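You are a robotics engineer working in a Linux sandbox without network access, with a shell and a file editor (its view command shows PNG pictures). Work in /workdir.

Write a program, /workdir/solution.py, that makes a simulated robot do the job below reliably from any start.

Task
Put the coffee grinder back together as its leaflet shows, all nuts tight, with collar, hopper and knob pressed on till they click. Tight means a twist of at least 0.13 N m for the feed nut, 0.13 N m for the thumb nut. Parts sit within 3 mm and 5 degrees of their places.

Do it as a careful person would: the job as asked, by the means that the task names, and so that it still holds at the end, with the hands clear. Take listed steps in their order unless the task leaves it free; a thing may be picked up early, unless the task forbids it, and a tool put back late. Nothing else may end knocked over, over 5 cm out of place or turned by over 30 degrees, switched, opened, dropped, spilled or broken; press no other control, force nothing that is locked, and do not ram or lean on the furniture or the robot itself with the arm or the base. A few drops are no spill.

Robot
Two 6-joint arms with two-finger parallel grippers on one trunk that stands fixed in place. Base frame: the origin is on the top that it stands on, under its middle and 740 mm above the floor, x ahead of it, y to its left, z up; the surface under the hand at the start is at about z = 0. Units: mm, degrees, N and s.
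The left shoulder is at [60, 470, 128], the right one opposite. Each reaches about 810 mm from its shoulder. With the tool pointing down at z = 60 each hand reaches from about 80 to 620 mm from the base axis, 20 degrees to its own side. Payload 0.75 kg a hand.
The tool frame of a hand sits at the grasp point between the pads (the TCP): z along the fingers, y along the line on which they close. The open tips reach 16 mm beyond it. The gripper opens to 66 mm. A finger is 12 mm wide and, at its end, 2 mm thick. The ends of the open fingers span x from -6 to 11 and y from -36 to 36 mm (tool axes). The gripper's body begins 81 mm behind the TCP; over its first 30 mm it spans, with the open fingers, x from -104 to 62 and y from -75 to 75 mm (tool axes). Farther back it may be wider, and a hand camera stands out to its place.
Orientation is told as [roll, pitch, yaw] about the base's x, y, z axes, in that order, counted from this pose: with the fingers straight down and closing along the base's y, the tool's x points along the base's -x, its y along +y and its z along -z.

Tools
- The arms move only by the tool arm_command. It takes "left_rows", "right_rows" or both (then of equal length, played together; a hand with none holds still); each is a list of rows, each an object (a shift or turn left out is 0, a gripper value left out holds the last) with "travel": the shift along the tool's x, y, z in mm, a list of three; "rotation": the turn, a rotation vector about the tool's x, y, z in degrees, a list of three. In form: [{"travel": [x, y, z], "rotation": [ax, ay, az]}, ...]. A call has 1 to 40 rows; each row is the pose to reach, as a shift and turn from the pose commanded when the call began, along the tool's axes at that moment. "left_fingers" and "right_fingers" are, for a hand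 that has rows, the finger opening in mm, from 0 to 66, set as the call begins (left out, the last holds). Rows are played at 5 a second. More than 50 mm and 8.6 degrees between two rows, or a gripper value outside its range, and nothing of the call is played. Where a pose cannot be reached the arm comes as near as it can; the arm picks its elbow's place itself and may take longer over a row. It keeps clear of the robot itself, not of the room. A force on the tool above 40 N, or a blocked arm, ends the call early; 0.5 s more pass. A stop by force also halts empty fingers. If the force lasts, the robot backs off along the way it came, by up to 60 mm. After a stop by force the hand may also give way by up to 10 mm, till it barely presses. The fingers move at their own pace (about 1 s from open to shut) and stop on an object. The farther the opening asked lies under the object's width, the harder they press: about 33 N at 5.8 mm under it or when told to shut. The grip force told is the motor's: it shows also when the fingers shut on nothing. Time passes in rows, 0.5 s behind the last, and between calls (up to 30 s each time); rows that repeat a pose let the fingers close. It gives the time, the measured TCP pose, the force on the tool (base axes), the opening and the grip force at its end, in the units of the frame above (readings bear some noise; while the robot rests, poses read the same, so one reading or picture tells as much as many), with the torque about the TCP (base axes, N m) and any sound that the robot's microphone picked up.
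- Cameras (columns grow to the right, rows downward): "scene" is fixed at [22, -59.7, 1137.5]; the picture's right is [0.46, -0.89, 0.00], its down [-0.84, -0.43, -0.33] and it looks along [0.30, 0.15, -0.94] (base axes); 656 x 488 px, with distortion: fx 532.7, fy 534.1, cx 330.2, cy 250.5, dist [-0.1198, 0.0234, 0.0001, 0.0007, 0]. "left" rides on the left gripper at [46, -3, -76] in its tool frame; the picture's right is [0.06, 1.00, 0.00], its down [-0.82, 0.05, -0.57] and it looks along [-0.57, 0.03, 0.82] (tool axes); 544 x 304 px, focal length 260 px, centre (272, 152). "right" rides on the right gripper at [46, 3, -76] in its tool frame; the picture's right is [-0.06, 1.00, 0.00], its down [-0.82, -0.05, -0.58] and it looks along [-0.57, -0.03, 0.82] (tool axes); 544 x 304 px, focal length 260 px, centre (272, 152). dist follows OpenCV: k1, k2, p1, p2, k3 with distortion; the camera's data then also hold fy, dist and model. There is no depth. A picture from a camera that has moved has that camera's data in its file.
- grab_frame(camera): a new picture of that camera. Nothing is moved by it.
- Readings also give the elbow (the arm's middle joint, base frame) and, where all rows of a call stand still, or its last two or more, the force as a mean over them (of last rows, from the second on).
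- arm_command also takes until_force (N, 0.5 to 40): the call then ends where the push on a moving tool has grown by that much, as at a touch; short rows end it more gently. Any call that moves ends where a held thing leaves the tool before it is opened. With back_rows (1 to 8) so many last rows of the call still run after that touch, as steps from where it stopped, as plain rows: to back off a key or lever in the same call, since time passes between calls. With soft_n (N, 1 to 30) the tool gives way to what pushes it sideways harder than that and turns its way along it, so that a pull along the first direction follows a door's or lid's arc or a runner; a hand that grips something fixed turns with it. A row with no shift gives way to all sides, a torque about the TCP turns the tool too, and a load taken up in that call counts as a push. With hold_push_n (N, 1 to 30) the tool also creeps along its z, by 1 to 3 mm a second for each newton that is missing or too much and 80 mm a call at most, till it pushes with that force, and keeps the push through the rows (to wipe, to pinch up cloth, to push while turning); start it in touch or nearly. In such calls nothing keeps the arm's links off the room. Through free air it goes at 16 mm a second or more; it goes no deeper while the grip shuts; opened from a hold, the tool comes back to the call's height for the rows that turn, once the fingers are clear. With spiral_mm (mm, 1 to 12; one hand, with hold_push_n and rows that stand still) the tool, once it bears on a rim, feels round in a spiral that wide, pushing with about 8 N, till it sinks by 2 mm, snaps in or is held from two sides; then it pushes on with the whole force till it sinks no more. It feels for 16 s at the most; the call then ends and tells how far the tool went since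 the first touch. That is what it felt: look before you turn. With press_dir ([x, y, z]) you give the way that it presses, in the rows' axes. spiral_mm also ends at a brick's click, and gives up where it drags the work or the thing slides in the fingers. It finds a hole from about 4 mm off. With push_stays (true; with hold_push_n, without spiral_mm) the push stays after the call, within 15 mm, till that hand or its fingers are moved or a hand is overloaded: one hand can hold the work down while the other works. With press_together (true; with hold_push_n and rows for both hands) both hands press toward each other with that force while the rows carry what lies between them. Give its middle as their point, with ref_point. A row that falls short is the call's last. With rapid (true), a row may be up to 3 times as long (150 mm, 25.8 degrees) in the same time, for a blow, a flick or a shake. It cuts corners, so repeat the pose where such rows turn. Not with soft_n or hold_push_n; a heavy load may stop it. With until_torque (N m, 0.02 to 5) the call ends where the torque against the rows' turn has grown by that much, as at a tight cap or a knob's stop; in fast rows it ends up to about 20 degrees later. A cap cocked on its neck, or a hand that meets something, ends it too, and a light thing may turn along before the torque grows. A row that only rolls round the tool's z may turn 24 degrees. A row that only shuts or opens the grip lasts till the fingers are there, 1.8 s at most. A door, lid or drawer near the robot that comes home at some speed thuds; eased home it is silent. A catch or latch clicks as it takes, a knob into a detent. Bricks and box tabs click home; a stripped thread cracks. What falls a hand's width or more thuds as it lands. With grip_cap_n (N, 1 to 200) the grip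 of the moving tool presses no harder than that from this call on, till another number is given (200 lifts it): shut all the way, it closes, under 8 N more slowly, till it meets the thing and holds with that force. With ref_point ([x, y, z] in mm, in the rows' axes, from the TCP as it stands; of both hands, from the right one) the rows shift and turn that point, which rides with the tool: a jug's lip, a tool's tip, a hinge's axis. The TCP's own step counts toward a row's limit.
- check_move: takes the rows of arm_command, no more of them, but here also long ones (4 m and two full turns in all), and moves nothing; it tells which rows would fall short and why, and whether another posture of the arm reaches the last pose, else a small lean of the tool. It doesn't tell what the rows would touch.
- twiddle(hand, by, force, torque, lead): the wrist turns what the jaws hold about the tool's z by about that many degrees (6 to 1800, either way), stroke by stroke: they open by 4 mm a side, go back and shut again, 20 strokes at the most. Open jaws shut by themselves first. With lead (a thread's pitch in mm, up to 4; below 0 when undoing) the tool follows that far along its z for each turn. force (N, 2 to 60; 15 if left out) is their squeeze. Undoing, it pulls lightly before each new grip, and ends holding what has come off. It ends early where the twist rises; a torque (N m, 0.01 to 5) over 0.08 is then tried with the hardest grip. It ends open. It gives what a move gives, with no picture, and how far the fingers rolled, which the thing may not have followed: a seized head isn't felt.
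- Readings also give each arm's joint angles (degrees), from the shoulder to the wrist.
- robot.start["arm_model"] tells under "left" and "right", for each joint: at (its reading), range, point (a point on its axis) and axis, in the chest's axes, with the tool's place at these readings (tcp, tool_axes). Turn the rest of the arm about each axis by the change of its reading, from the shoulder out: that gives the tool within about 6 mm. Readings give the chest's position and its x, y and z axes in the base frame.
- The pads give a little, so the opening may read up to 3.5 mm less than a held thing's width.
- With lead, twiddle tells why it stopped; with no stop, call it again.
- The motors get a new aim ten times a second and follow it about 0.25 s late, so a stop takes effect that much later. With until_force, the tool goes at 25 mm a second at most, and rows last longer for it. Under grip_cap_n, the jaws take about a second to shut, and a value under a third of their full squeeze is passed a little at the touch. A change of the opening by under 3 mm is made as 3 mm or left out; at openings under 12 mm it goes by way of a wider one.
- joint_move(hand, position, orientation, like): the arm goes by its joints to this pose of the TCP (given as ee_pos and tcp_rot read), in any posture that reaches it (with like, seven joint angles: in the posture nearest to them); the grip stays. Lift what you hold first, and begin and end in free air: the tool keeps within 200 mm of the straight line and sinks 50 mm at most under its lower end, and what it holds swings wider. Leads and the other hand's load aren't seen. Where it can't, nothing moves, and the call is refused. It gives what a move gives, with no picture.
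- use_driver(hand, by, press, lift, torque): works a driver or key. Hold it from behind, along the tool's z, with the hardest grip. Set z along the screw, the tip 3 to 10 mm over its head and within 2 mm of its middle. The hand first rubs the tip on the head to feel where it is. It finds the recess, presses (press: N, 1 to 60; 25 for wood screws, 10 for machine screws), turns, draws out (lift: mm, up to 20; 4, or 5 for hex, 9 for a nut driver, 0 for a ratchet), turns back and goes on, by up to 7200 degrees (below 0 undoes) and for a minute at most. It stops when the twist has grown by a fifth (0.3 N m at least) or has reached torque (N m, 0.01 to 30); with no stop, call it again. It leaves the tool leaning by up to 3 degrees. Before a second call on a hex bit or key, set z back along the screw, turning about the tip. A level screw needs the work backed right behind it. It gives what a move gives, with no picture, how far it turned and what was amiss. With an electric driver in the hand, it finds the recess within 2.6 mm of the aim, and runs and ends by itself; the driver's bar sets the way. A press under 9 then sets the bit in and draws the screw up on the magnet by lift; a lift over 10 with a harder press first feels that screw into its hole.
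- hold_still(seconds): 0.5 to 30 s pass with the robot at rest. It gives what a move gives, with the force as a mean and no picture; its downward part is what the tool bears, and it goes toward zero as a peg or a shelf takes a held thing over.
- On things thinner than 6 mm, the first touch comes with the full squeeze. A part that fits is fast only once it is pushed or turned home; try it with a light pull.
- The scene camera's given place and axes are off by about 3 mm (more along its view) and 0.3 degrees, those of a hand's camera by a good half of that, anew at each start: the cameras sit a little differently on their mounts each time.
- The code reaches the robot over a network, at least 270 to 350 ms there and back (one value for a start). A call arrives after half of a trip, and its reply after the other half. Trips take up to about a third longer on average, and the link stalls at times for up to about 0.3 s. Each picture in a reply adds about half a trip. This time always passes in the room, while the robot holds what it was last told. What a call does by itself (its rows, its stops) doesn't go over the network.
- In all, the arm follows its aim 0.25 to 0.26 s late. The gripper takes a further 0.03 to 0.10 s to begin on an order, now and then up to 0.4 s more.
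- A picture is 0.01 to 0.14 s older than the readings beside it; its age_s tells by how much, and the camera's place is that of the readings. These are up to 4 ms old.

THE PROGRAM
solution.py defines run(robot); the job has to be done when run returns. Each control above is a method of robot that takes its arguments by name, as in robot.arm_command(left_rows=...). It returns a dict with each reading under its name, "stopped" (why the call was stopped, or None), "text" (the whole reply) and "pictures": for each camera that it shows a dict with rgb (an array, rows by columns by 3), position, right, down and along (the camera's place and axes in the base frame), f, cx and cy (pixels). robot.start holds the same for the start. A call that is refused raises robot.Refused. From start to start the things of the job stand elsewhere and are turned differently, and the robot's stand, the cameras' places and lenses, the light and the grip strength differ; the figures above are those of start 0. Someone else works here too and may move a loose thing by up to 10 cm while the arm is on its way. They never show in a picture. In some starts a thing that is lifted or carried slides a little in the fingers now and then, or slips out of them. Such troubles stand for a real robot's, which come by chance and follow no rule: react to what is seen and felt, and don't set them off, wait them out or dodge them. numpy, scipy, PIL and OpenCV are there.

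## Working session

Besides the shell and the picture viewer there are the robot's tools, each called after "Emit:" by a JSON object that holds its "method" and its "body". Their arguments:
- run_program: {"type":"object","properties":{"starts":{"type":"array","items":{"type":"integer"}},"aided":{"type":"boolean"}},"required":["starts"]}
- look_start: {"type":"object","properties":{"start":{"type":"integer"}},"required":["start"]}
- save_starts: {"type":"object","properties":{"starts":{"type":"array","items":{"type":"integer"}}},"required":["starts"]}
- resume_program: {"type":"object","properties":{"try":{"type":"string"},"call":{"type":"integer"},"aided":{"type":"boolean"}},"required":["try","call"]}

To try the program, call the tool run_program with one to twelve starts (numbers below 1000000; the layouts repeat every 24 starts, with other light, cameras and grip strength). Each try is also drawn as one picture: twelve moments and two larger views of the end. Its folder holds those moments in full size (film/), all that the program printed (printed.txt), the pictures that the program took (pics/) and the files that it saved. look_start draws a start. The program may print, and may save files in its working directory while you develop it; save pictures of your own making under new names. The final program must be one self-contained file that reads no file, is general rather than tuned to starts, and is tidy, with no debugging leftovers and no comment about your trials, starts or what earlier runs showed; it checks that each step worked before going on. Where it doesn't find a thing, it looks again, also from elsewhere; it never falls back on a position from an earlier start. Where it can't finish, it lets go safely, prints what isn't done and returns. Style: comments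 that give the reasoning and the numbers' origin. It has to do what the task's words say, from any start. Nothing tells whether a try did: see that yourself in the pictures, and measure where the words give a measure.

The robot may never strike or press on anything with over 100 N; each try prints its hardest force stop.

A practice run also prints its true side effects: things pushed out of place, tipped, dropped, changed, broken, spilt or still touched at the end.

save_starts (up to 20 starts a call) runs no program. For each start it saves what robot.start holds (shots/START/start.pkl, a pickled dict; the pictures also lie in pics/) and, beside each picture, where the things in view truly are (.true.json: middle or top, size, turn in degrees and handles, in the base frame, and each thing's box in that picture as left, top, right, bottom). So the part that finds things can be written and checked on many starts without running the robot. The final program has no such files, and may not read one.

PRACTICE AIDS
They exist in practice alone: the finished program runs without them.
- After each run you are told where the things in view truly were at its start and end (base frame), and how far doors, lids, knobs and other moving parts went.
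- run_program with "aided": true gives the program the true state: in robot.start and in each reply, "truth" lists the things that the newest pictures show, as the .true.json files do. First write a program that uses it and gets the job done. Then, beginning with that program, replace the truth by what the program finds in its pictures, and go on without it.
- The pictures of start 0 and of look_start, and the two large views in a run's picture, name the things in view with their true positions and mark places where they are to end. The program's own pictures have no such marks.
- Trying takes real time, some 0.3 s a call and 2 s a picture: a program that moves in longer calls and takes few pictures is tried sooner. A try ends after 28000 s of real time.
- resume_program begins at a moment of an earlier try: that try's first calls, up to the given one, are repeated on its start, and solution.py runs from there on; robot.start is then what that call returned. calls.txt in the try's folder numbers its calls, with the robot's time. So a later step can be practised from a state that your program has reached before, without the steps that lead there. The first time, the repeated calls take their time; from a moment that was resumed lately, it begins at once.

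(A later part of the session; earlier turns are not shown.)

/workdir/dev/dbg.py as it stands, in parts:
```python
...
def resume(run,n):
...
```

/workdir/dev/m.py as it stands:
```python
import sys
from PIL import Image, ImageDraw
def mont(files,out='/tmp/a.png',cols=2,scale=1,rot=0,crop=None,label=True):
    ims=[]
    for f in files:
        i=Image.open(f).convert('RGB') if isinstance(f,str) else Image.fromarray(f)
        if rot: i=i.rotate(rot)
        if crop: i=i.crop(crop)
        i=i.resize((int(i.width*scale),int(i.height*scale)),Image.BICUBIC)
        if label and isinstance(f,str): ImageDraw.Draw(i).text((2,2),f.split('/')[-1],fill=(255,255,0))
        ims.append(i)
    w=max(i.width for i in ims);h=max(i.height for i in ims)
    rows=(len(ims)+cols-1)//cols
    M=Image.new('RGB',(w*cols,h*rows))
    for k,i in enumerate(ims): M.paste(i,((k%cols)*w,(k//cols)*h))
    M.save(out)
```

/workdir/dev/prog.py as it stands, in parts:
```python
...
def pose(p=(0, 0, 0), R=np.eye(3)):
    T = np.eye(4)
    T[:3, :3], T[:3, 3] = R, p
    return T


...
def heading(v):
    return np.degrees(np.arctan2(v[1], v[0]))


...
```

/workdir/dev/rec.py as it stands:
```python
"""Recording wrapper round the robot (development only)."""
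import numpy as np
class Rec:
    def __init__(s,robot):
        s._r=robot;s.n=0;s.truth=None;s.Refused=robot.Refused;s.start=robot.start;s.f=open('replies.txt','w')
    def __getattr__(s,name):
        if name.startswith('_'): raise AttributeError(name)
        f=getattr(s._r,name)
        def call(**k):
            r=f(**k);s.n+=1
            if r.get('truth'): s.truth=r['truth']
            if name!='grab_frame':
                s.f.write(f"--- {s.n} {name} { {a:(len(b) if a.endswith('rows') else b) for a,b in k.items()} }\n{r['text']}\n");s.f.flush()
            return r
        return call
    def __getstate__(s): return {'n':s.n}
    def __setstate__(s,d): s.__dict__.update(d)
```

Emit:
{"method": "run_program", "body": {"starts": [0,1,2,3,5,6,7,9], "aided": true}}

```text
start 0: the program ran to its end; ended at 1048 s after 509 calls; force stops 0; side effects: none; picture: runs/029_start0/film.png
truly, at the start (base frame, mm): grinder motor base middle [315.0, 67.0, 88.0], turned 91.0 degrees; thrust washer middle [423.0, 463.0, 4.0], turned 69.0 degrees; burr carrier middle [177.0, 326.0, 6.0], turned 45.0 degrees; lower burr middle [132.0, 170.0, 4.0], turned 175.0 degrees; die spring middle [276.0, 280.0, 8.0], turned 89.0 degrees; die spring middle [409.0, 538.0, 8.0], turned -146.0 degrees; die spring middle [256.0, 418.0, 8.0], turned -59.0 degrees; upper burr holder middle [382.0, 274.0, 17.0], turned -129.0 degrees; bean guard middle [135.0, 15.0, 11.0], turned 105.0 degrees; hopper lid middle [318.0, -289.0, 15.0], turned -136.0 degrees; grounds spout middle [443.0, 114.0, 21.0], turned -70.0 degrees; cleaning brush middle [406.0, -103.0, 34.0], turned -165.0 degrees; dosing cup middle [465.0, -178.0, 28.0], turned 102.0 degrees; feed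 nut middle [237.0, 204.0, 13.0], turned -142.0 degrees; thumb nut middle [591.0, -40.0, 10.0], turned 97.0 degrees; thumb nut middle [511.0, 128.0, 10.0], turned -69.0 degrees
truly, at the end (base frame, mm): grinder motor base middle [316.0, 69.0, 88.0], turned 92.0 degrees; upper burr holder middle [287.0, 61.0, 164.0], turned -148.0 degrees; bean guard middle [135.0, 15.0, 11.0], turned 105.0 degrees; hopper lid middle [318.0, -289.0, 15.0], turned -136.0 degrees; grounds spout middle [443.0, 114.0, 21.0], turned -70.0 degrees; cleaning brush middle [406.0, -103.0, 34.0], turned -165.0 degrees; dosing cup middle [465.0, -178.0, 28.0], turned 102.0 degrees; feed nut middle [282.0, 68.0, 158.0], turned -180.0 degrees; thumb nut middle [591.0, -40.0, 10.0], turned 97.0 degrees; thumb nut middle [302.0, 105.0, 179.0], turned -140.0 degrees; thumb nut middle [240.0, 66.0, 179.0], turned 6.0 degrees; grind collar middle [212.0, -155.0, 7.0], turned 90.0 degrees; bean hopper middle [508.0, 2.0, 30.0], turned -173.0 degrees; speed knob middle [488.0, 228.0, 10.0], turned 58.0 degrees; glass carafe middle [245.0, -460.0, 30.0], turned -90.0 degrees; amber grounds glass middle [335.0, -545.0, 28.0], turned -90.0 degrees
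Stopped: no hand can bring the thumb nut nearer. Not put in: thumb nut, grind collar, hopper, bean guard, hopper lid, brush, knob, spout, dosing cup

start 1: the program ran to its end; ended at 747 s after 371 calls; force stops 0; side effects: gr burr is still touched; picture: runs/029_start1/film.png
truly, at the start (base frame, mm): grinder motor base middle [362.0, 25.0, 88.0], turned -90.0 degrees; thrust washer middle [438.0, 159.0, 4.0], turned -94.0 degrees; burr carrier middle [204.0, 302.0, 6.0], turned 45.0 degrees; lower burr middle [372.0, 432.0, 4.0], turned -110.0 degrees; die spring middle [574.0, 37.0, 8.0], turned -72.0 degrees; die spring middle [434.0, 403.0, 8.0], turned 42.0 degrees; upper burr holder middle [433.0, 307.0, 17.0], turned -119.0 degrees; bean guard middle [524.0, -87.0, 11.0], turned -50.0 degrees; hopper lid middle [193.0, -117.0, 15.0], turned 89.0 degrees; grounds spout middle [280.0, 281.0, 21.0], turned 46.0 degrees; cleaning brush middle [271.0, 134.0, 34.0], turned 80.0 degrees; dosing cup middle [420.0, -190.0, 28.0], turned -76.0 degrees; feed nut middle [319.0, 226.0, 13.0], turned 53.0 degrees; thumb nut middle [265.0, 205.0, 10.0], turned 137.0 degrees; thumb nut middle [197.0, -183.0, 10.0], turned 92.0 degrees; thumb nut middle [155.0, -15.0, 10.0], turned 35.0 degrees
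truly, at the end (base frame, mm): grinder motor base middle [291.0, 104.0, 88.0], turned -89.0 degrees; burr carrier middle [325.0, 104.0, 139.0], turned 47.0 degrees; lower burr middle [324.0, 102.0, 195.0], turned -103.0 degrees; die spring middle [574.0, 37.0, 8.0], turned -72.0 degrees; die spring middle [434.0, 403.0, 8.0], turned 42.0 degrees; upper burr holder middle [433.0, 307.0, 17.0], turned -119.0 degrees; bean guard middle [524.0, -87.0, 11.0], turned -50.0 degrees; hopper lid middle [193.0, -117.0, 15.0], turned 89.0 degrees; cleaning brush middle [321.0, 526.0, 34.0], turned -167.0 degrees; dosing cup middle [420.0, -190.0, 28.0], turned -76.0 degrees; thumb nut middle [265.0, 205.0, 10.0], turned 137.0 degrees; thumb nut middle [197.0, -183.0, 10.0], turned 92.0 degrees; thumb nut middle [155.0, -15.0, 10.0], turned 35.0 degrees; grind collar middle [123.0, 70.0, 7.0], turned 84.0 degrees; bean hopper middle [97.0, -133.0, 30.0], turned -37.0 degrees; speed knob middle [118.0, 199.0, 10.0], turned -130.0 degrees
66 MISHAP the grind collar is not where it was
Stopped: the lower burr does not go into its place. Not put in: lower burr, feed nut, die spring, die spring, die spring, upper burr holder, thumb nut, thumb nut, thumb nut, grind collar, hopper, bean guard, hopper lid, brush, knob, spout, dosing cup
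The hands are not clear: there is no room to set the lower burr down.

start 2: the program ran to its end; ended at 1607 s after 749 calls; force stops 0; side effects: none; picture: runs/029_start2/film.png
truly, at the start (base frame, mm): grinder motor base middle [398.0, 106.0, 88.0], turned -93.0 degrees; thrust washer middle [403.0, 243.0, 4.0], turned -124.0 degrees; burr carrier middle [188.0, 269.0, 6.0], turned -1.0 degrees; lower burr middle [271.0, 375.0, 4.0], turned 85.0 degrees; die spring middle [446.0, 234.0, 8.0], turned 122.0 degrees; upper burr holder middle [391.0, 409.0, 17.0], turned 146.0 degrees; bean guard middle [100.0, -27.0, 11.0], turned 110.0 degrees; hopper lid middle [475.0, -80.0, 15.0], turned -172.0 degrees; grounds spout middle [383.0, -38.0, 21.0], turned -168.0 degrees; cleaning brush middle [545.0, -67.0, 34.0], turned -94.0 degrees; dosing cup middle [593.0, 79.0, 28.0], turned -114.0 degrees; feed nut middle [272.0, 47.0, 13.0], turned -90.0 degrees; thumb nut middle [235.0, -76.0, 10.0], turned -127.0 degrees; thumb nut middle [96.0, -209.0, 10.0], turned -61.0 degrees; thumb nut middle [247.0, 182.0, 10.0], turned 21.0 degrees; grind collar middle [206.0, -3.0, 7.0], turned -46.0 degrees
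truly, at the end (base frame, mm): grinder motor base middle [413.0, 208.0, 88.0], turned -86.0 degrees; upper burr holder middle [444.0, 203.0, 164.0], turned 154.0 degrees; bean guard middle [100.0, -27.0, 11.0], turned 110.0 degrees; hopper lid middle [475.0, -80.0, 15.0], turned -172.0 degrees; grounds spout middle [174.0, 110.0, 21.0], turned 178.0 degrees; cleaning brush middle [545.0, -67.0, 34.0], turned -94.0 degrees; dosing cup middle [593.0, 79.0, 28.0], turned -114.0 degrees; feed nut middle [447.0, 210.0, 158.0], turned -69.0 degrees; thumb nut middle [489.0, 213.0, 179.0], turned -122.0 degrees; thumb nut middle [284.0, 58.0, 10.0], turned -129.0 degrees; thumb nut middle [428.0, 173.0, 179.0], turned -148.0 degrees; grind collar middle [206.0, -3.0, 7.0], turned -46.0 degrees; bean hopper middle [339.0, -174.0, 30.0], turned -109.0 degrees; speed knob middle [321.0, 531.0, 10.0], turned -11.0 degrees; glass carafe middle [245.0, -460.0, 30.0], turned -90.0 degrees; amber grounds glass middle [335.0, -545.0, 28.0], turned -90.0 degrees
133 MISHAP the grinder is not where it was
485 MISHAP the thumb nut is not where it was
Stopped: the right arm finds no free way. Not put in: thumb nut, grind collar, hopper, bean guard, hopper lid, brush, knob, spout, dosing cup

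start 3: the program ran to its end; ended at 989 s after 470 calls; force stops 0; side effects: gr nut2 is still touched; picture: runs/029_start3/film.png
truly, at the start (base frame, mm): grinder motor base middle [337.0, 5.0, 88.0], turned -95.0 degrees; thrust washer middle [530.0, -42.0, 4.0], turned -157.0 degrees; burr carrier middle [468.0, 386.0, 6.0], turned 32.0 degrees; lower burr middle [416.0, 281.0, 4.0], turned 66.0 degrees; die spring middle [284.0, 206.0, 8.0], turned 81.0 degrees; die spring middle [483.0, 36.0, 8.0], turned 67.0 degrees; upper burr holder middle [364.0, 177.0, 17.0], turned 89.0 degrees; bean guard middle [487.0, -226.0, 11.0], turned -27.0 degrees; hopper lid middle [336.0, -203.0, 15.0], turned -149.0 degrees; grounds spout middle [305.0, 316.0, 21.0], turned 94.0 degrees; cleaning brush middle [365.0, -131.0, 34.0], turned 125.0 degrees; dosing cup middle [149.0, -36.0, 28.0], turned 163.0 degrees; feed nut middle [320.0, 264.0, 13.0], turned -125.0 degrees; thumb nut middle [145.0, -275.0, 10.0], turned 22.0 degrees; thumb nut middle [477.0, -82.0, 10.0], turned -87.0 degrees; thumb nut middle [57.0, -139.0, 10.0], turned -113.0 degrees
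truly, at the end (base frame, mm): grinder motor base middle [272.0, 78.0, 88.0], turned -93.0 degrees; lower burr middle [307.0, 76.0, 141.0], turned 94.0 degrees; upper burr holder middle [303.0, 84.0, 164.0], turned 27.0 degrees; bean guard middle [487.0, -226.0, 11.0], turned -27.0 degrees; hopper lid middle [336.0, -203.0, 15.0], turned -149.0 degrees; grounds spout middle [305.0, 316.0, 21.0], turned 94.0 degrees; cleaning brush middle [106.0, 29.0, 34.0], turned -162.0 degrees; dosing cup middle [149.0, -36.0, 28.0], turned 163.0 degrees; feed nut middle [306.0, 76.0, 158.0], turned -142.0 degrees; thumb nut middle [145.0, -275.0, 10.0], turned 22.0 degrees; thumb nut middle [477.0, -82.0, 10.0], turned -87.0 degrees; thumb nut middle [57.0, -141.0, 73.0], turned 30.0 degrees; grind collar middle [121.0, 107.0, 7.0], turned 151.0 degrees; bean hopper middle [243.0, -208.0, 30.0], turned 6.0 degrees; speed knob middle [257.0, 280.0, 10.0], turned 20.0 degrees; carafe collar middle [255.0, -425.0, 8.0], turned -90.0 degrees
99 MISHAP the brush is not where it was
Stopped: the right arm finds no free way. Not put in: thumb nut, thumb nut, thumb nut, grind collar, hopper, bean guard, hopper lid, brush, knob, spout, dosing cup
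The hands are not clear: the right arm finds no free way.

start 5: the program ran to its end; ended at 650 s after 328 calls; force stops 0; side effects: gr nut0 is still touched; picture: runs/029_start5/film.png
truly, at the start (base frame, mm): grinder motor base middle [340.0, 116.0, 88.0], turned 18.0 degrees; thrust washer middle [314.0, 375.0, 4.0], turned -159.0 degrees; burr carrier middle [395.0, 370.0, 6.0], turned 51.0 degrees; lower burr middle [89.0, 171.0, 4.0], turned 99.0 degrees; die spring middle [463.0, 476.0, 8.0], turned 57.0 degrees; upper burr holder middle [543.0, 83.0, 17.0], turned -51.0 degrees; bean guard middle [582.0, -66.0, 11.0], turned -122.0 degrees; hopper lid middle [502.0, -264.0, 15.0], turned -121.0 degrees; grounds spout middle [211.0, -29.0, 21.0], turned 160.0 degrees; cleaning brush middle [472.0, 348.0, 34.0], turned 39.0 degrees; dosing cup middle [381.0, -291.0, 28.0], turned 94.0 degrees; feed nut middle [111.0, 232.0, 13.0], turned -128.0 degrees; thumb nut middle [127.0, -79.0, 10.0], turned -65.0 degrees; thumb nut middle [451.0, -47.0, 10.0], turned -39.0 degrees; thumb nut middle [208.0, -92.0, 10.0], turned 130.0 degrees; grind collar middle [160.0, 91.0, 7.0], turned -150.0 degrees
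truly, at the end (base frame, mm): grinder motor base middle [340.0, 116.0, 88.0], turned 18.0 degrees; upper burr holder middle [338.0, 148.0, 164.0], turned -102.0 degrees; bean guard middle [582.0, -66.0, 11.0], turned -122.0 degrees; hopper lid middle [502.0, -264.0, 15.0], turned -121.0 degrees; grounds spout middle [211.0, -29.0, 21.0], turned 160.0 degrees; cleaning brush middle [472.0, 348.0, 34.0], turned 39.0 degrees; dosing cup middle [381.0, -291.0, 28.0], turned 94.0 degrees; feed nut middle [330.0, 149.0, 158.0], turned -115.0 degrees; thumb nut middle [127.0, -78.0, 66.0], turned 18.0 degrees; thumb nut middle [451.0, -47.0, 10.0], turned -39.0 degrees; grind collar middle [160.0, 91.0, 7.0], turned -150.0 degrees; bean hopper middle [299.0, -159.0, 30.0], turned 52.0 degrees; speed knob middle [285.0, 261.0, 10.0], turned -142.0 degrees; glass carafe middle [245.0, -460.0, 30.0], turned -90.0 degrees; amber grounds glass middle [335.0, -545.0, 28.0], turned -90.0 degrees; filter disc middle [330.0, -460.0, 22.0], turned -90.0 degrees
Stopped: the left arm finds no free way. Not put in: thumb nut, thumb nut, thumb nut, grind collar, hopper, bean guard, hopper lid, brush, knob, spout, dosing cup
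The hands are not clear: the left arm finds no free way.

start 6: the program ran to its end; ended at 1061 s after 507 calls; force stops 0; side effects: none; picture: runs/029_start6/film.png
truly, at the start (base frame, mm): grinder motor base middle [381.0, 24.0, 88.0], turned -94.0 degrees; thrust washer middle [159.0, 174.0, 4.0], turned -39.0 degrees; burr carrier middle [119.0, -47.0, 6.0], turned -11.0 degrees; lower burr middle [262.0, 383.0, 4.0], turned 101.0 degrees; die spring middle [462.0, 229.0, 8.0], turned 35.0 degrees; die spring middle [228.0, 175.0, 8.0], turned 67.0 degrees; die spring middle [107.0, 306.0, 8.0], turned 110.0 degrees; upper burr holder middle [329.0, 231.0, 17.0], turned 131.0 degrees; bean guard middle [266.0, -323.0, 11.0], turned 85.0 degrees; hopper lid middle [309.0, -137.0, 15.0], turned -66.0 degrees; grounds spout middle [537.0, -198.0, 21.0], turned -44.0 degrees; cleaning brush middle [421.0, -148.0, 34.0], turned 108.0 degrees; dosing cup middle [395.0, -232.0, 28.0], turned -153.0 degrees; feed nut middle [393.0, 447.0, 13.0], turned 89.0 degrees; thumb nut middle [148.0, -147.0, 10.0], turned 42.0 degrees; thumb nut middle [243.0, 7.0, 10.0], turned 172.0 degrees
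truly, at the end (base frame, mm): grinder motor base middle [342.0, 130.0, 88.0], turned -88.0 degrees; upper burr holder middle [373.0, 124.0, 164.0], turned 152.0 degrees; bean guard middle [266.0, -323.0, 11.0], turned 85.0 degrees; hopper lid middle [309.0, -137.0, 15.0], turned -66.0 degrees; grounds spout middle [537.0, -198.0, 21.0], turned -44.0 degrees; cleaning brush middle [116.0, 49.0, 34.0], turned 126.0 degrees; dosing cup middle [395.0, -232.0, 28.0], turned -153.0 degrees; feed nut middle [376.0, 131.0, 158.0], turned 30.0 degrees; thumb nut middle [148.0, -147.0, 10.0], turned 42.0 degrees; thumb nut middle [86.0, 139.0, 10.0], turned 5.0 degrees; thumb nut middle [192.0, 98.0, 10.0], turned 138.0 degrees; grind collar middle [535.0, -124.0, 7.0], turned 55.0 degrees; bean hopper middle [393.0, -337.0, 30.0], turned 8.0 degrees; glass carafe middle [245.0, -510.0, 30.0], turned -90.0 degrees; carafe collar middle [255.0, -425.0, 8.0], turned -90.0 degrees; filter disc middle [330.0, -510.0, 22.0], turned -90.0 degrees
143 MISHAP the thrust washer is not where it was
Stopped: the thumb nut can't be taken so that it can be put in. Not put in: thumb nut, thumb nut, thumb nut, grind collar, hopper, bean guard, hopper lid, brush, knob, spout, dosing cup

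start 7: the program ran to its end; ended at 715 s after 369 calls; force stops 0; side effects: none; picture: runs/029_start7/film.png
truly, at the start (base frame, mm): grinder motor base middle [361.0, 97.0, 88.0], turned 85.0 degrees; thrust washer middle [215.0, 183.0, 4.0], turned -52.0 degrees; burr carrier middle [284.0, 317.0, 6.0], turned -161.0 degrees; lower burr middle [149.0, 102.0, 4.0], turned -19.0 degrees; die spring middle [290.0, -19.0, 8.0], turned -87.0 degrees; die spring middle [489.0, 495.0, 8.0], turned -82.0 degrees; die spring middle [191.0, 419.0, 8.0], turned 29.0 degrees; upper burr holder middle [409.0, 321.0, 17.0], turned -31.0 degrees; bean guard middle [90.0, -120.0, 11.0], turned -58.0 degrees; hopper lid middle [355.0, -100.0, 15.0], turned 22.0 degrees; grounds spout middle [326.0, 515.0, 21.0], turned -158.0 degrees; cleaning brush middle [580.0, -247.0, 34.0], turned -37.0 degrees; dosing cup middle [270.0, -201.0, 28.0], turned 18.0 degrees; feed nut middle [295.0, 392.0, 13.0], turned 143.0 degrees; thumb nut middle [252.0, -58.0, 10.0], turned -85.0 degrees; thumb nut middle [386.0, -27.0, 10.0], turned 138.0 degrees
truly, at the end (base frame, mm): grinder motor base middle [361.0, 97.0, 88.0], turned 85.0 degrees; upper burr holder middle [332.0, 107.0, 164.0], turned -35.0 degrees; bean guard middle [90.0, -120.0, 11.0], turned -58.0 degrees; hopper lid middle [355.0, -100.0, 15.0], turned 22.0 degrees; grounds spout middle [326.0, 515.0, 21.0], turned -158.0 degrees; cleaning brush middle [580.0, -247.0, 34.0], turned -37.0 degrees; dosing cup middle [270.0, -201.0, 28.0], turned 18.0 degrees; feed nut middle [327.0, 100.0, 158.0], turned 100.0 degrees; thumb nut middle [143.0, 131.0, 10.0], turned 14.0 degrees; thumb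 nut middle [386.0, -27.0, 10.0], turned 138.0 degrees; thumb nut middle [433.0, -199.0, 10.0], turned -17.0 degrees; grind collar middle [56.0, 155.0, 7.0], turned 113.0 degrees; bean hopper middle [533.0, -113.0, 30.0], turned 100.0 degrees; speed knob middle [513.0, 95.0, 10.0], turned 92.0 degrees; glass carafe middle [245.0, -460.0, 30.0], turned -90.0 degrees; amber grounds glass middle [335.0, -545.0, 28.0], turned -90.0 degrees
Stopped: the thumb nut can't be taken so that it can be put in. Not put in: thumb nut, thumb nut, thumb nut, grind collar, hopper, bean guard, hopper lid, brush, knob, spout, dosing cup

start 9: the program ran to its end; ended at 1086 s after 540 calls; force stops 0; side effects: none; picture: runs/029_start9/film.png
truly, at the start (base frame, mm): grinder motor base middle [372.0, 7.0, 88.0], turned 97.0 degrees; thrust washer middle [84.0, 285.0, 4.0], turned 153.0 degrees; burr carrier middle [167.0, 277.0, 6.0], turned 152.0 degrees; lower burr middle [292.0, 278.0, 4.0], turned 42.0 degrees; die spring middle [314.0, 408.0, 8.0], turned -128.0 degrees; die spring middle [378.0, 442.0, 8.0], turned -74.0 degrees; upper burr holder middle [443.0, 246.0, 17.0], turned -74.0 degrees; bean guard middle [338.0, -337.0, 11.0], turned 31.0 degrees; hopper lid middle [553.0, 33.0, 15.0], turned -65.0 degrees; grounds spout middle [444.0, 365.0, 21.0], turned -80.0 degrees; cleaning brush middle [187.0, -20.0, 34.0], turned 108.0 degrees; dosing cup middle [274.0, -226.0, 28.0], turned -45.0 degrees; feed nut middle [104.0, 151.0, 13.0], turned 72.0 degrees; thumb nut middle [392.0, 139.0, 10.0], turned -66.0 degrees; thumb nut middle [236.0, -3.0, 10.0], turned -138.0 degrees; thumb nut middle [103.0, 88.0, 10.0], turned 50.0 degrees
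truly, at the end (base frame, mm): grinder motor base middle [340.0, 85.0, 88.0], turned 90.0 degrees; upper burr holder middle [310.0, 78.0, 164.0], turned -150.0 degrees; bean guard middle [338.0, -337.0, 11.0], turned 31.0 degrees; hopper lid middle [553.0, 33.0, 15.0], turned -65.0 degrees; grounds spout middle [444.0, 365.0, 21.0], turned -80.0 degrees; cleaning brush middle [187.0, -20.0, 34.0], turned 108.0 degrees; dosing cup middle [274.0, -226.0, 28.0], turned -45.0 degrees; feed nut middle [306.0, 85.0, 158.0], turned 82.0 degrees; thumb nut middle [463.0, 429.0, 10.0], turned -39.0 degrees; thumb nut middle [280.0, 378.0, 10.0], turned -113.0 degrees; thumb nut middle [103.0, 88.0, 10.0], turned 50.0 degrees; grind collar middle [166.0, 166.0, 7.0], turned -95.0 degrees; bean hopper middle [125.0, 7.0, 30.0], turned 137.0 degrees; speed knob middle [211.0, 393.0, 10.0], turned -38.0 degrees; glass carafe middle [245.0, -510.0, 30.0], turned -90.0 degrees; carafe collar middle [255.0, -425.0, 8.0], turned -90.0 degrees
400 MISHAP the thumb nut is not where it was
Stopped: the thumb nut can't be taken so that it can be put in. Not put in: thumb nut, thumb nut, thumb nut, grind collar, hopper, bean guard, hopper lid, brush, knob, spout, dosing cup
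```

```bash
cd /workdir; for d in runs/029_*; do echo == $d; grep -E 'MISHAP|FAILED|NO CLICK|rests|found|gone|slide' $d/log.txt | cut -c1-110 | awk '{printf "%s | ", $0} END {print ""}' | cut -c1-1500; done
```

```text
== runs/029_start0
84 rests thrust washer 0.43  | 110 rests burr carrier 0.48  | 133 rests lower burr 4.14  | 155 rests feed nut 6.83  | 227 rests die spring -0.25  | 251 rests die spring -0.61  | 273 rests die spring 0.49  | 296 rests upper burr holder -0.50  | 336 rests thumb nut 5.51  | 450 rests thumb nut 6.33  | 
== runs/029_start1
64 slide [-68.9 57.9 0.0] 125.00 ['grind collar', 'knob', 'brush'] | 66 MISHAP the grind collar is not where it was | 136 gone grind collar 0.00 | 136 found grind collar [126.0 71.0 6.2] 0.00 | 136 slide [-68.9 57.9 0.0] 125.00 ['knob', 'brush'] | 153 slide [-68.9 57.9 0.0] 125.00 ['brush'] | 171 slide [-68.9 57.9 0.0] 125.00 [] | 210 rests thrust washer -0.96  | 236 rests burr carrier -0.17  | 259 rests lower burr 8.28  | 271 rests lower burr 8.49  | 281 rests lower burr 7.73  | 292 rests lower burr 9.11  | 303 rests lower burr 9.23  | 315 rests lower burr 9.12  | 327 rests lower burr 9.44  | 338 rests lower burr 8.98  | 350 rests lower burr 9.14  | 359 rests lower burr 8.84  | 369 rests lower burr 8.43  | 
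== runs/029_start2
64 slide [-13.0 73.9 0.0] 70.00 ['spout', 'die spring', 'thrust washer'] | 83 slide [-13.0 73.9 0.0] 70.00 ['die spring', 'thrust washer'] | 99 slide [-13.0 73.9 0.0] 70.00 ['thrust washer'] | 114 slide [-13.0 73.9 0.0] 70.00 [] | 133 MISHAP the grinder is not where it was | 205 found die spring [190.5 219.0 7.2] 0.00 | 205 slide [-10.3 28.2 0.0] 80.00 ['knob'] | 220 slide [-10.3 28.2 0.0] 80.00 [] | 259 rests thrust washer 1.27  | 282 rests burr carrier -0.22  | 299 rests lower burr 3.03  | 323 rests feed nut 6.36  | 394 rests die spring -1.14  | 415 rests die spring 0.01  | 441 rests die spring 0.02  | 461 rests upper burr holder -0.47  | 485 MISHAP the thumb nut is not where it was | 575 rests thumb nut 4.53  | 669 rests thumb nut 6.21  | 
== runs/029_start3
64 slide [-61.1 72.8 0.0] 130.00 ['upper burr holder', 'die spring', 'brush'] | 80 slide [-61.1 72.8 0.0] 130.00 ['die spring', 'brush'] | 96 slide [-61.1 72.8 0.0] 130.00 ['brush'] | 99 MISHAP the brush is not where it was | 167 slide [-61.1 72.8 0.0] 130.00 ['brush'] | 188 slide [-61.1 72.8 0.0] 130.00 [] | 248 rests thrust washer -0.00  | 273 rests burr carrier -0.05  | 295 rests lower burr 3.94  | 317 rests feed nut 6.71  | 386 rests die spring -0.76  | 409 rests die spring -0.55  | 432 rests die spring -0.11  | 455 rests upper burr holder -0.71  | 
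== runs/029_start5
86 rests thrust washer 0.22  | 109 rests burr carrier 0.22  | 134 rests lower burr 3.04  | 156 rests feed nut 6.99  | 233 rests die spring -0.32  | 260 rests die spring -0.96  | 287 rests die spring -0.68  | 311 rests upper burr holder 0.14  | 
== runs/029_start6
64 slide [-39.3 108.1 0.0] 110.00 ['upper burr holder', 'brush', 'thumb nut'] | 79 slide [-39.3 108.1 0.0] 110.00 ['brush', 'thumb nut'] | 96 slide [-39.3 108.1 0.0] 110.00 ['thumb nut'] | 116 slide [-39.3 108.1 0.0] 110.00 [] | 143 MISHAP the thrust washer is not where it was | 209 gone thrust washer 0.00 | 209 found thrust washer [216.0 207.0 4.0] 0.00 | 228 rests thrust washer 1.19  | 251 rests burr carrier 0.19  | 271 rests lower burr 2.61  | 294 rests feed nut 6.41  | 369 rests die spring -0.62  | 392 rests die spring -0.97  | 416 rests die spring -0.10  | 437 rests upper burr holder -0.34  | 
== runs/029_start7
86 rests thrust washer 1.36  | 111 rests burr carrier 0.74  | 131 rests lower burr 4.57  | 151 rests feed nut 6.63  | 226 rests die spring 0.05  | 248 rests die spring -0.87  | 270 rests die spring 0.22  | 289 rests upper burr holder -0.26  | 
== runs/029_start9
64 slide [-30.8 84.6 0.0] 110.00 ['hopper', 'thumb nut', 'thumb nut'] | 85 slide [-30.8 84.6 0.0] 110.00 ['thumb nut', 'thumb nut'] | 106 slide [-30.8 84.6 0.0] 110.00 ['thumb nut'] | 124 slide [-30.8 84.6 0.0] 110.00 [] | 169 rests thrust washer -1.07  | 190 rests burr carrier 0.90  | 214 rests lower burr 3.98  | 237 rests feed nut 6.31  | 316 rests die spring -0.76  | 343 rests die spring -1.02  | 372 rests die spring 0.08  | 393 rests upper burr holder -0.38  | 400 MISHAP the thumb nut is not where it was | 471 gone thumb nut 0.00 | 471 found thumb nut [456.0 433.5 9.6] 90.00 | 
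```

```bash
cd /workdir; for s in 0 2 3 5 6 7 9; do echo == $s; awk '/rests upper/{f=1} f' runs/029_start$s/log.txt | grep -E 'stage|fetch |MISHAP|found|gone|rests|tighten|locate|shut' | cut -c1-125; done
```

```text
== 0
296 rests upper burr holder -0.50 
301 stage thumb nut left 6.95 110.69 -24 19.40 [440.0 320.0 0.0] 0
304 locate thumb nut 0.50 0.73 [0.4 -0.1 0.0] 0.41 TRUE [3.0 -1.4 0.4] tilt 90
308 shut 18.20 19.40 [1.7 0.6 0.4]
318 fetch thumb nut 19.88 345 0 9.93 40.00
320 locate thumb nut 0.57 0.62 [1.3 -0.2 -0.1] 2.20 TRUE [4.2 -1.5 0.7] tilt 0
324 shut 18.00 19.40 [0.8 -0.5 0.0]
336 rests thumb nut 5.51 
392 tighten 8.95 True -0.13 
397 stage thumb nut right 14.55 344.40 0 19.40 [177.0 -46.9 9.6] 90
400 locate thumb nut 0.50 0.74 [0.5 -0.2 0.1] 0.93 TRUE [46.6 115.8 1.3] tilt 0
403 shut 18.20 19.40 [0.1 0.7 1.2]
413 stage thumb nut right 8.33 -97.24 -24 19.40 [100.0 -70.0 0.0] 0
416 locate thumb nut 0.49 0.82 [-2.7 0.4 0.0] 0.57 TRUE [-37.4 75.7 1.4] tilt 0
422 shut 17.80 19.40 [1.0 -0.3 0.1]
433 fetch thumb nut 18.19 285 0 8.23 -180.00
438 locate thumb nut 0.58 0.61 [-0.7 1.7 -0.1] 1.17 TRUE [3.6 -1.0 0.7] tilt 0
441 shut 18.00 19.40 [0.4 0.5 0.6]
450 rests thumb nut 6.33 
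503 tighten 28.23 True -0.07 
== 2
461 rests upper burr holder -0.47 
466 stage thumb nut left 14.44 -160.16 -24 19.40 [190.0 200.0 0.0] 0
469 locate thumb nut 0.52 0.84 [0.3 -0.3 0.0] 0.58 TRUE [1.6 0.7 0.4] tilt 90
472 shut 18.30 19.40 [0.3 -0.3 1.0]
483 fetch thumb nut 19.79 300 0 9.91 220.00
485 locate thumb nut 0.59 0.39 [0.6 0.1 -0.1] 1.01 TRUE [1.3 -0.2 0.7] tilt 0
485 MISHAP the thumb nut is not where it was
557 fetch thumb nut 19.79 300 0 9.91 220.00
559 locate thumb nut 0.59 0.50 [0.2 -0.2 -0.1] 0.63 TRUE [1.7 0.1 0.7] tilt 0
565 shut 17.80 19.40 [-1.0 0.3 -0.4]
575 rests thumb nut 4.53 
629 tighten 1.70 True -0.22 
634 stage thumb nut left 13.56 52.68 -24 19.40 [90.0 160.0 0.0] 0
636 locate thumb nut 0.49 0.75 [-0.3 0.2 0.0] 0.33 TRUE [3.8 0.0 0.4] tilt 90
641 shut 17.80 19.40 [1.0 -1.2 0.1]
652 fetch thumb nut 19.83 270 0 9.91 230.00
654 locate thumb nut 0.59 0.58 [0.4 -0.0 -0.1] 0.96 TRUE [2.9 0.4 0.7] tilt 0
657 shut 18.00 19.40 [0.6 -0.2 1.0]
669 rests thumb nut 6.21 
725 tighten 7.66 True -0.13 
730 stage thumb nut right 15.35 388.31 0 26.80 [98.7 83.3 9.6] 90
733 locate thumb nut 0.44 0.73 [0.5 0.6 -0.0] 0.69 TRUE [4.5 -1.0 0.4] tilt 90
736 shut 26.40 26.80 [-0.1 -1.0 -0.0]
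== 3
455 rests upper burr holder -0.71 
460 stage thumb nut right 12.94 156.33 0 26.80 [216.1 -37.2 9.6] 90
464 locate thumb nut 0.45 0.71 [-0.3 1.3 -0.1] 1.24 TRUE [7.8 -2.9 0.5] tilt 90
467 shut 26.50 26.80 [1.0 0.5 1.1]
== 5
311 rests upper burr holder 0.14 
316 stage thumb nut left 19.00 294.19 0 19.40 [88.7 183.3 9.6] 90
318 locate thumb nut 0.50 0.72 [0.2 0.2 -0.0] 0.44 TRUE [0.7 2.5 0.4] tilt 90
325 shut 18.00 19.40 [-0.3 0.8 1.6]
== 6
437 rests upper burr holder -0.34 
442 stage thumb nut left 19.79 -84.96 0 19.40 [88.8 153.3 9.6] 90
444 locate thumb nut 0.46 0.66 [3.6 0.7 0.0] 0.98 TRUE [-3.8 -1.3 0.4] tilt 90
449 shut 17.80 19.40 [0.1 0.7 -0.3]
459 stage thumb nut left 19.81 -84.81 0 19.40 [88.8 153.3 9.6] 90
461 locate thumb nut 0.50 0.65 [0.1 0.9 -0.1] 1.07 TRUE [-3.7 -1.3 0.5] tilt 90
465 shut 17.80 19.40 [0.9 -0.2 1.1]
475 stage thumb nut left 19.82 -84.81 0 19.40 [88.8 153.3 9.6] 90
477 locate thumb nut 0.49 0.68 [0.4 1.2 -0.0] 1.14 TRUE [-3.6 -1.6 0.4] tilt 90
480 shut 17.80 19.40 [-0.5 -0.4 0.3]
490 stage thumb nut left 19.81 -84.81 0 19.40 [88.8 153.3 9.6] 90
492 locate thumb nut 0.50 0.68 [0.4 1.0 -0.0] 1.12 TRUE [-4.2 -1.1 0.4] tilt 90
496 shut 17.80 19.40 [-0.2 -0.2 0.3]
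== 7
289 rests upper burr holder -0.26 
294 stage thumb nut left 19.39 274.54 0 19.40 [176.5 32.9 9.6] 90
296 locate thumb nut 0.56 0.78 [-0.3 -0.0 0.0] 1.24 TRUE [1.0 4.2 0.4] tilt 90
304 shut 18.10 19.40 [0.3 -0.8 1.2]
315 stage thumb nut left 19.79 284.93 0 19.40 [166.6 63.0 9.6] 90
317 locate thumb nut 0.48 0.73 [2.6 1.5 0.1] 0.83 TRUE [1.3 3.9 -0.7] tilt 90
324 shut 17.80 19.40 [0.7 -0.7 0.3]
334 stage thumb nut left 19.79 284.68 0 19.40 [156.7 93.0 9.6] 90
336 locate thumb nut 0.49 0.73 [-0.6 0.7 -0.0] 1.14 TRUE [0.4 2.8 0.4] tilt 90
340 shut 17.80 19.40 [0.5 -1.0 1.2]
350 stage thumb nut left 19.79 284.38 0 19.40 [146.8 113.0 9.6] 90
352 locate thumb nut 0.48 0.69 [0.5 0.5 0.0] 0.68 TRUE [-0.0 3.1 0.4] tilt 90
358 shut 17.80 19.40 [-0.7 0.9 0.2]
== 9
393 rests upper burr holder -0.38 
398 fetch thumb nut 16.97 300 0 7.07 100.00
400 locate thumb nut 0.01 0.06 [5.7 0.7 0.0] 3.43 TRUE [73.3 -89.3 -3.4] tilt 90
400 MISHAP the thumb nut is not where it was
471 gone thumb nut 0.00
471 found thumb nut [456.0 433.5 9.6] 90.00
471 stage thumb nut left 19.80 337.52 0 19.40 [317.6 365.1 9.6] 90
473 locate thumb nut 0.49 0.75 [0.6 -1.3 0.1] 1.67 TRUE [6.1 -4.2 0.3] tilt 90
476 shut 17.90 19.40 [-0.3 0.3 0.7]
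487 stage thumb nut left 19.79 337.83 0 19.40 [297.6 375.0 9.6] 90
489 locate thumb nut 0.50 0.73 [-0.3 -0.2 0.0] 1.70 TRUE [6.3 -4.2 0.4] tilt 90
495 shut 17.90 19.40 [0.7 1.3 0.3]
505 stage thumb nut left 19.75 338.20 0 19.40 [287.6 375.2 9.6] 90
507 locate thumb nut 0.52 0.73 [0.0 -0.2 0.1] 1.52 TRUE [6.6 -3.4 0.3] tilt 90
512 shut 17.90 19.40 [-0.7 -0.1 0.3]
522 stage thumb nut left 19.72 337.38 0 19.40 [287.6 375.2 9.6] 90
524 locate thumb nut 0.51 0.74 [-0.3 -0.4 0.0] 1.52 TRUE [6.7 -4.0 0.4] tilt 90
529 shut 17.90 19.40 [0.1 0.5 1.2]
```

```bash
cd /workdir; awk '/fetch lower/{f=1} f' runs/029_start1/log.txt | head -32 | cut -c1-170; cd dev;  python -c "
from m import mont;import glob
d='../runs/029_start1/'
f=sorted(glob.glob(d+'n02[3-7]*'));print([x[-18:] for x in f])
mont([x for x in f if 'grinder' in x][-3:]+[x for x in f if 'inspect' in x][-1:],scale=0.7)"
```

```text
241 fetch lower burr 10.58 0 0 9.92 180.00
243 locate lower burr 0.49 0.76 [0.3 -0.1 0.2] 0.73 TRUE [0.1 -3.9 -0.2] tilt 0
246 shut 46.40 48 [0.9 -0.3 0.8]
248 hold lower burr 0.29 0.64 [0.1 0.7 0.5] [0.1 -1.1 0.0] [0.2 0.1 0.4 0.7 0.7 1.5] 46.40 TRUE [0.4 -4.6 0.2] tilt 0
248 MARK fetched
250 hold lower burr 0.56 0.73 [0.3 -0.0 -0.5] [0.2 0.9 0.0] [0.1 0.1 0.3 0.6 0.6 1.5] 46.40 TRUE [-2.1 -3.4 0.1] tilt 1
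250 grinder 0.61 0.68 [0.0 0.2 -0.1] -0.15 [0.1 0.1 0.2 0.1]
255 over [0.1 -0.2 22.1] [0.2 0.1 0.1]
256 lower [1.1 -0.8 9.7] [2.3 -4.4 4.8]
257 lower [1.7 -1.0 4.8] [4.0 -4.8 8.3]
258 lower [2.1 -0.8 4.4] [3.5 -3.8 9.3]
259 lower [2.4 -0.5 4.3] [4.8 -3.8 11.6]
259 rests lower burr 8.28 
261 hold lower burr 0.47 0.75 [1.0 -0.1 -0.4] [0.5 8.0 -0.1] [0.2 0.1 0.3 0.6 0.5 1.5] 45.80 TRUE [-2.0 -4.2 -0.4] tilt 8
261 grinder 0.58 0.62 [-0.0 -0.0 0.1] -0.03 [0.0 0.1 0.1 0.1]
265 over [0.0 0.1 22.6] [-0.5 0.0 0.0]
266 lower [1.3 0.1 14.3] [1.5 -0.3 4.3]
267 lower [0.3 -0.6 11.1] [1.4 -0.8 4.7]
268 lower [0.1 -0.3 6.1] [1.8 -2.1 3.5]
269 lower [0.1 -0.4 5.3] [1.4 -1.2 3.2]
270 lower [0.3 -0.5 5.0] [0.2 -1.0 1.9]
271 lower [0.2 -0.4 4.5] [-0.2 0.0 2.7]
271 rests lower burr 8.49 
273 hold lower burr 0.47 0.72 [0.2 -0.0 -0.3] [0.2 0.5 -0.1] [0.2 0.1 0.3 0.6 0.6 1.5] 45.80 TRUE [-2.2 -4.0 -0.4] tilt 0
273 grinder 0.61 0.67 [0.2 -0.1 0.1] -0.38 [0.1 0.1 0.1 0.2]
276 over [-0.0 -0.1 23.2] [-0.2 -0.0 0.3]
277 lower [0.4 0.6 13.5] [1.1 -1.9 4.5]
278 lower [0.6 0.7 6.4] [0.7 -1.7 4.0]
279 lower [1.0 0.7 4.0] [4.2 -5.9 13.4]
280 lower [1.2 0.7 3.8] [5.6 -7.1 14.6]
281 lower [1.3 0.6 3.7] [6.0 -6.3 13.4]
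281 rests lower burr 7.73 
['/n0241_grinder.jpg', '/n0241_inspect.jpg', '1/n0243_locate.jpg', 'rt1/n0248_hold.jpg', '/n0250_grinder.jpg', 'rt1/n0250_hold.jpg', '/n0261_grinder.jpg', 'rt1/n0261_hold.jpg', '/n0273_grinder.jpg', 'rt1/n0273_hold.jpg']
```

View /tmp/a.png

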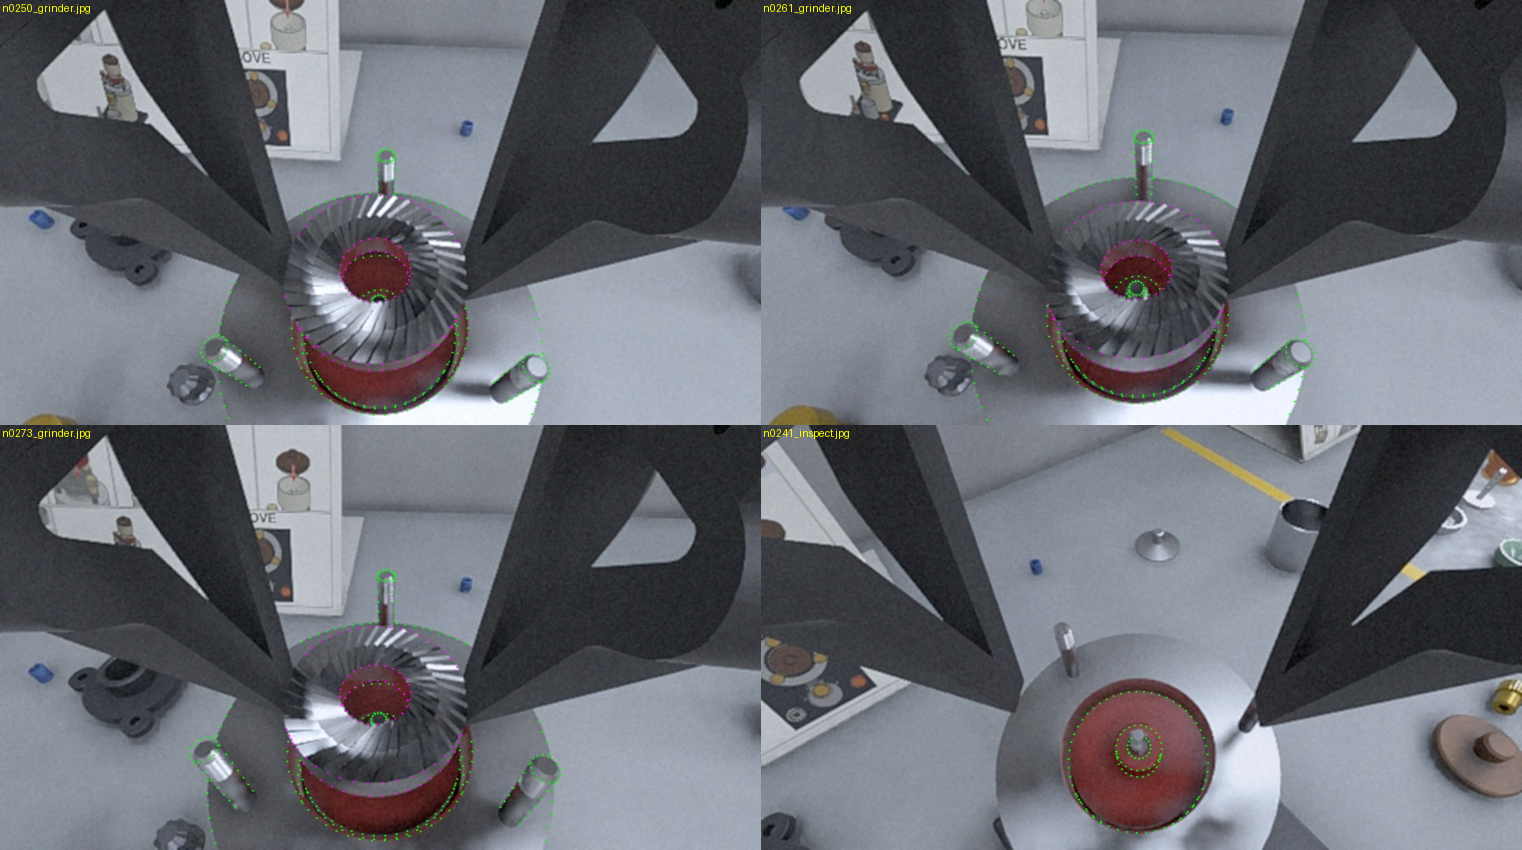

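```bash
cd /workdir; awk '/fetch lower/{f=1} f' runs/029_start1/log.txt | tail -n +33 | grep -vE 'grinder' | cut -c1-150 | awk '/lower \[/{l=$0;next} /rests/{print l} {print}' | head -40; cd dev; python - <<'E'
from dbg import *
job,x=resume('029_start1',248);print(job.grinder.pose[:3,3],heading(job.grinder.pose[:,0]))
E
grep -E 'inspect|rests' ../runs/029_start1/log.txt | head -4 | cut -c1-170; awk '/fetch burr carrier/{f=1} f' ../runs/029_start1/log.txt | head -16 | cut -c1-170
```

```text
283 hold lower burr 0.48 0.77 [0.6 -0.1 -0.4] [0.6 6.4 -0.3] [0.2 0.1 0.3 0.6 0.5 1.4] 45.80 TRUE [-2.0 -3.4 -0.2] tilt 6
288 over [0.8 -0.1 22.5] [-0.4 -0.4 -0.4]
292 lower [0.6 0.2 5.1] [1.5 -3.1 11.3]
292 rests lower burr 9.11 
294 hold lower burr 0.51 0.75 [-0.0 -0.0 -0.1] [0.0 -0.2 -0.0] [0.2 0.1 0.4 0.6 0.5 1.4] 45.80 TRUE [-1.4 -4.1 -0.4] tilt 0
299 over [-1.0 1.2 20.6] [0.4 0.5 0.1]
303 lower [1.7 -2.3 5.2] [3.8 -8.0 14.7]
303 rests lower burr 9.23 
305 hold lower burr 0.53 0.72 [0.1 0.0 -0.1] [-0.2 0.8 0.1] [0.2 0.1 0.3 0.6 0.4 1.4] 45.80 TRUE [-1.4 -3.5 -0.4] tilt 0
310 over [-1.5 -0.8 23.4] [-0.5 -0.1 -0.5]
315 lower [2.2 -1.0 5.1] [2.3 -3.2 12.5]
315 rests lower burr 9.12 
317 hold lower burr 0.58 0.80 [-0.1 -0.0 0.1] [0.1 0.1 -0.0] [0.2 0.1 0.3 0.6 0.5 1.4] 45.80 TRUE [-1.6 -4.0 0.0] tilt 0
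322 over [0.1 -1.0 22.5] [-0.4 -0.3 -0.2]
327 lower [1.8 0.9 5.4] [3.9 -1.1 6.3]
327 rests lower burr 9.44 
329 hold lower burr 0.54 0.76 [0.0 0.1 -0.1] [-0.3 -0.1 0.2] [0.2 0.1 0.4 0.6 0.5 1.4] 45.80 TRUE [-1.9 -4.1 -0.1] tilt 0
334 over [0.3 -0.5 23.0] [0.2 0.1 0.2]
338 lower [0.5 -1.8 5.0] [2.1 -7.4 15.8]
338 rests lower burr 8.98 
340 hold lower burr 0.51 0.76 [0.1 -0.0 -0.4] [-0.3 0.6 0.2] [0.2 0.1 0.3 0.6 0.4 1.4] 45.80 TRUE [-2.5 -3.7 -0.3] tilt 0
345 over [0.2 0.6 23.2] [-0.3 -0.2 -0.1]
350 lower [1.4 -0.2 5.1] [1.2 -1.1 9.9]
350 rests lower burr 9.14 
352 hold lower burr 0.59 0.78 [-0.0 -0.0 0.1] [-0.0 0.0 0.0] [0.2 0.1 0.3 0.6 0.4 1.4] 45.80 TRUE [-1.9 -4.1 -0.4] tilt 0
354 over [-0.3 -0.0 22.7] [-0.2 -0.2 0.1]
359 lower [1.2 -0.5 4.8] [3.8 -4.5 12.0]
359 rests lower burr 8.84 
361 hold lower burr 0.55 0.77 [-0.0 0.0 0.0] [-0.1 -0.0 0.1] [0.2 0.1 0.4 0.6 0.4 1.4] 45.80 TRUE [-2.0 -3.8 -1.0] tilt 1
365 over [-0.2 -0.3 22.6] [0.0 0.1 -0.2]
369 lower [1.2 -1.4 4.4] [1.2 -3.2 14.4]
369 rests lower burr 8.43 
[327.1 108.2  -0.1] -178.10800362061687
210 rests thrust washer -0.96 
215 inspect thrust washer 0.49 0.79 2.49 [0.2 -0.6 2.3] 0.42 [0.3 0.2 0.7 1.3 1.2 1.0] TRUE [-2.0 -3.8 -2.4] tilt 0
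236 rests burr carrier -0.17 
241 inspect burr carrier 0.44 0.59 1.01 [1.8 -1.6 4.4] 0.79 [0.2 0.1 0.5 0.7 0.7 1.0] TRUE [-0.2 -4.8 -4.5] tilt 0
215 fetch burr carrier 15.60 315 0 9.92 180.00
217 locate burr carrier 0.63 0.79 [0.4 -0.3 0.3] 0.30 TRUE [-0.0 -2.6 -0.5] tilt 0
222 shut 16.80 16.20 [-0.2 0.7 0.0]
224 hold burr carrier 0.52 0.63 [-0.8 0.6 -0.3] [-0.3 -0.1 -0.0] [0.1 0.1 0.3 0.6 0.5 1.5] 16.80 TRUE [-0.4 -2.0 -0.8] tilt 0
224 MARK fetched
226 hold burr carrier 0.60 0.66 [0.1 -0.0 0.0] [-0.6 0.1 -0.0] [0.1 0.1 0.3 0.6 0.5 1.5] 16.80 TRUE [-1.6 -3.5 -0.7] tilt 0
226 grinder 0.76 0.83 [-0.1 0.2 0.2] 0.42 [0.1 0.1 0.2 0.2]
230 over [-0.3 -0.3 26.4] [-0.3 -0.1 0.1]
231 lower [-0.5 0.5 16.7] [2.4 -4.6 4.3]
232 lower [-0.2 0.5 9.5] [1.5 -2.4 4.7]
233 lower [0.1 0.2 5.2] [2.1 -4.4 5.2]
234 lower [0.0 0.2 1.3] [2.2 -3.0 4.9]
235 lower [0.0 -0.2 0.2] [2.7 -5.5 5.8]
236 lower [0.1 -0.2 -0.2] [1.8 -6.0 7.7]
236 rests burr carrier -0.17 
236 MARK touch
```

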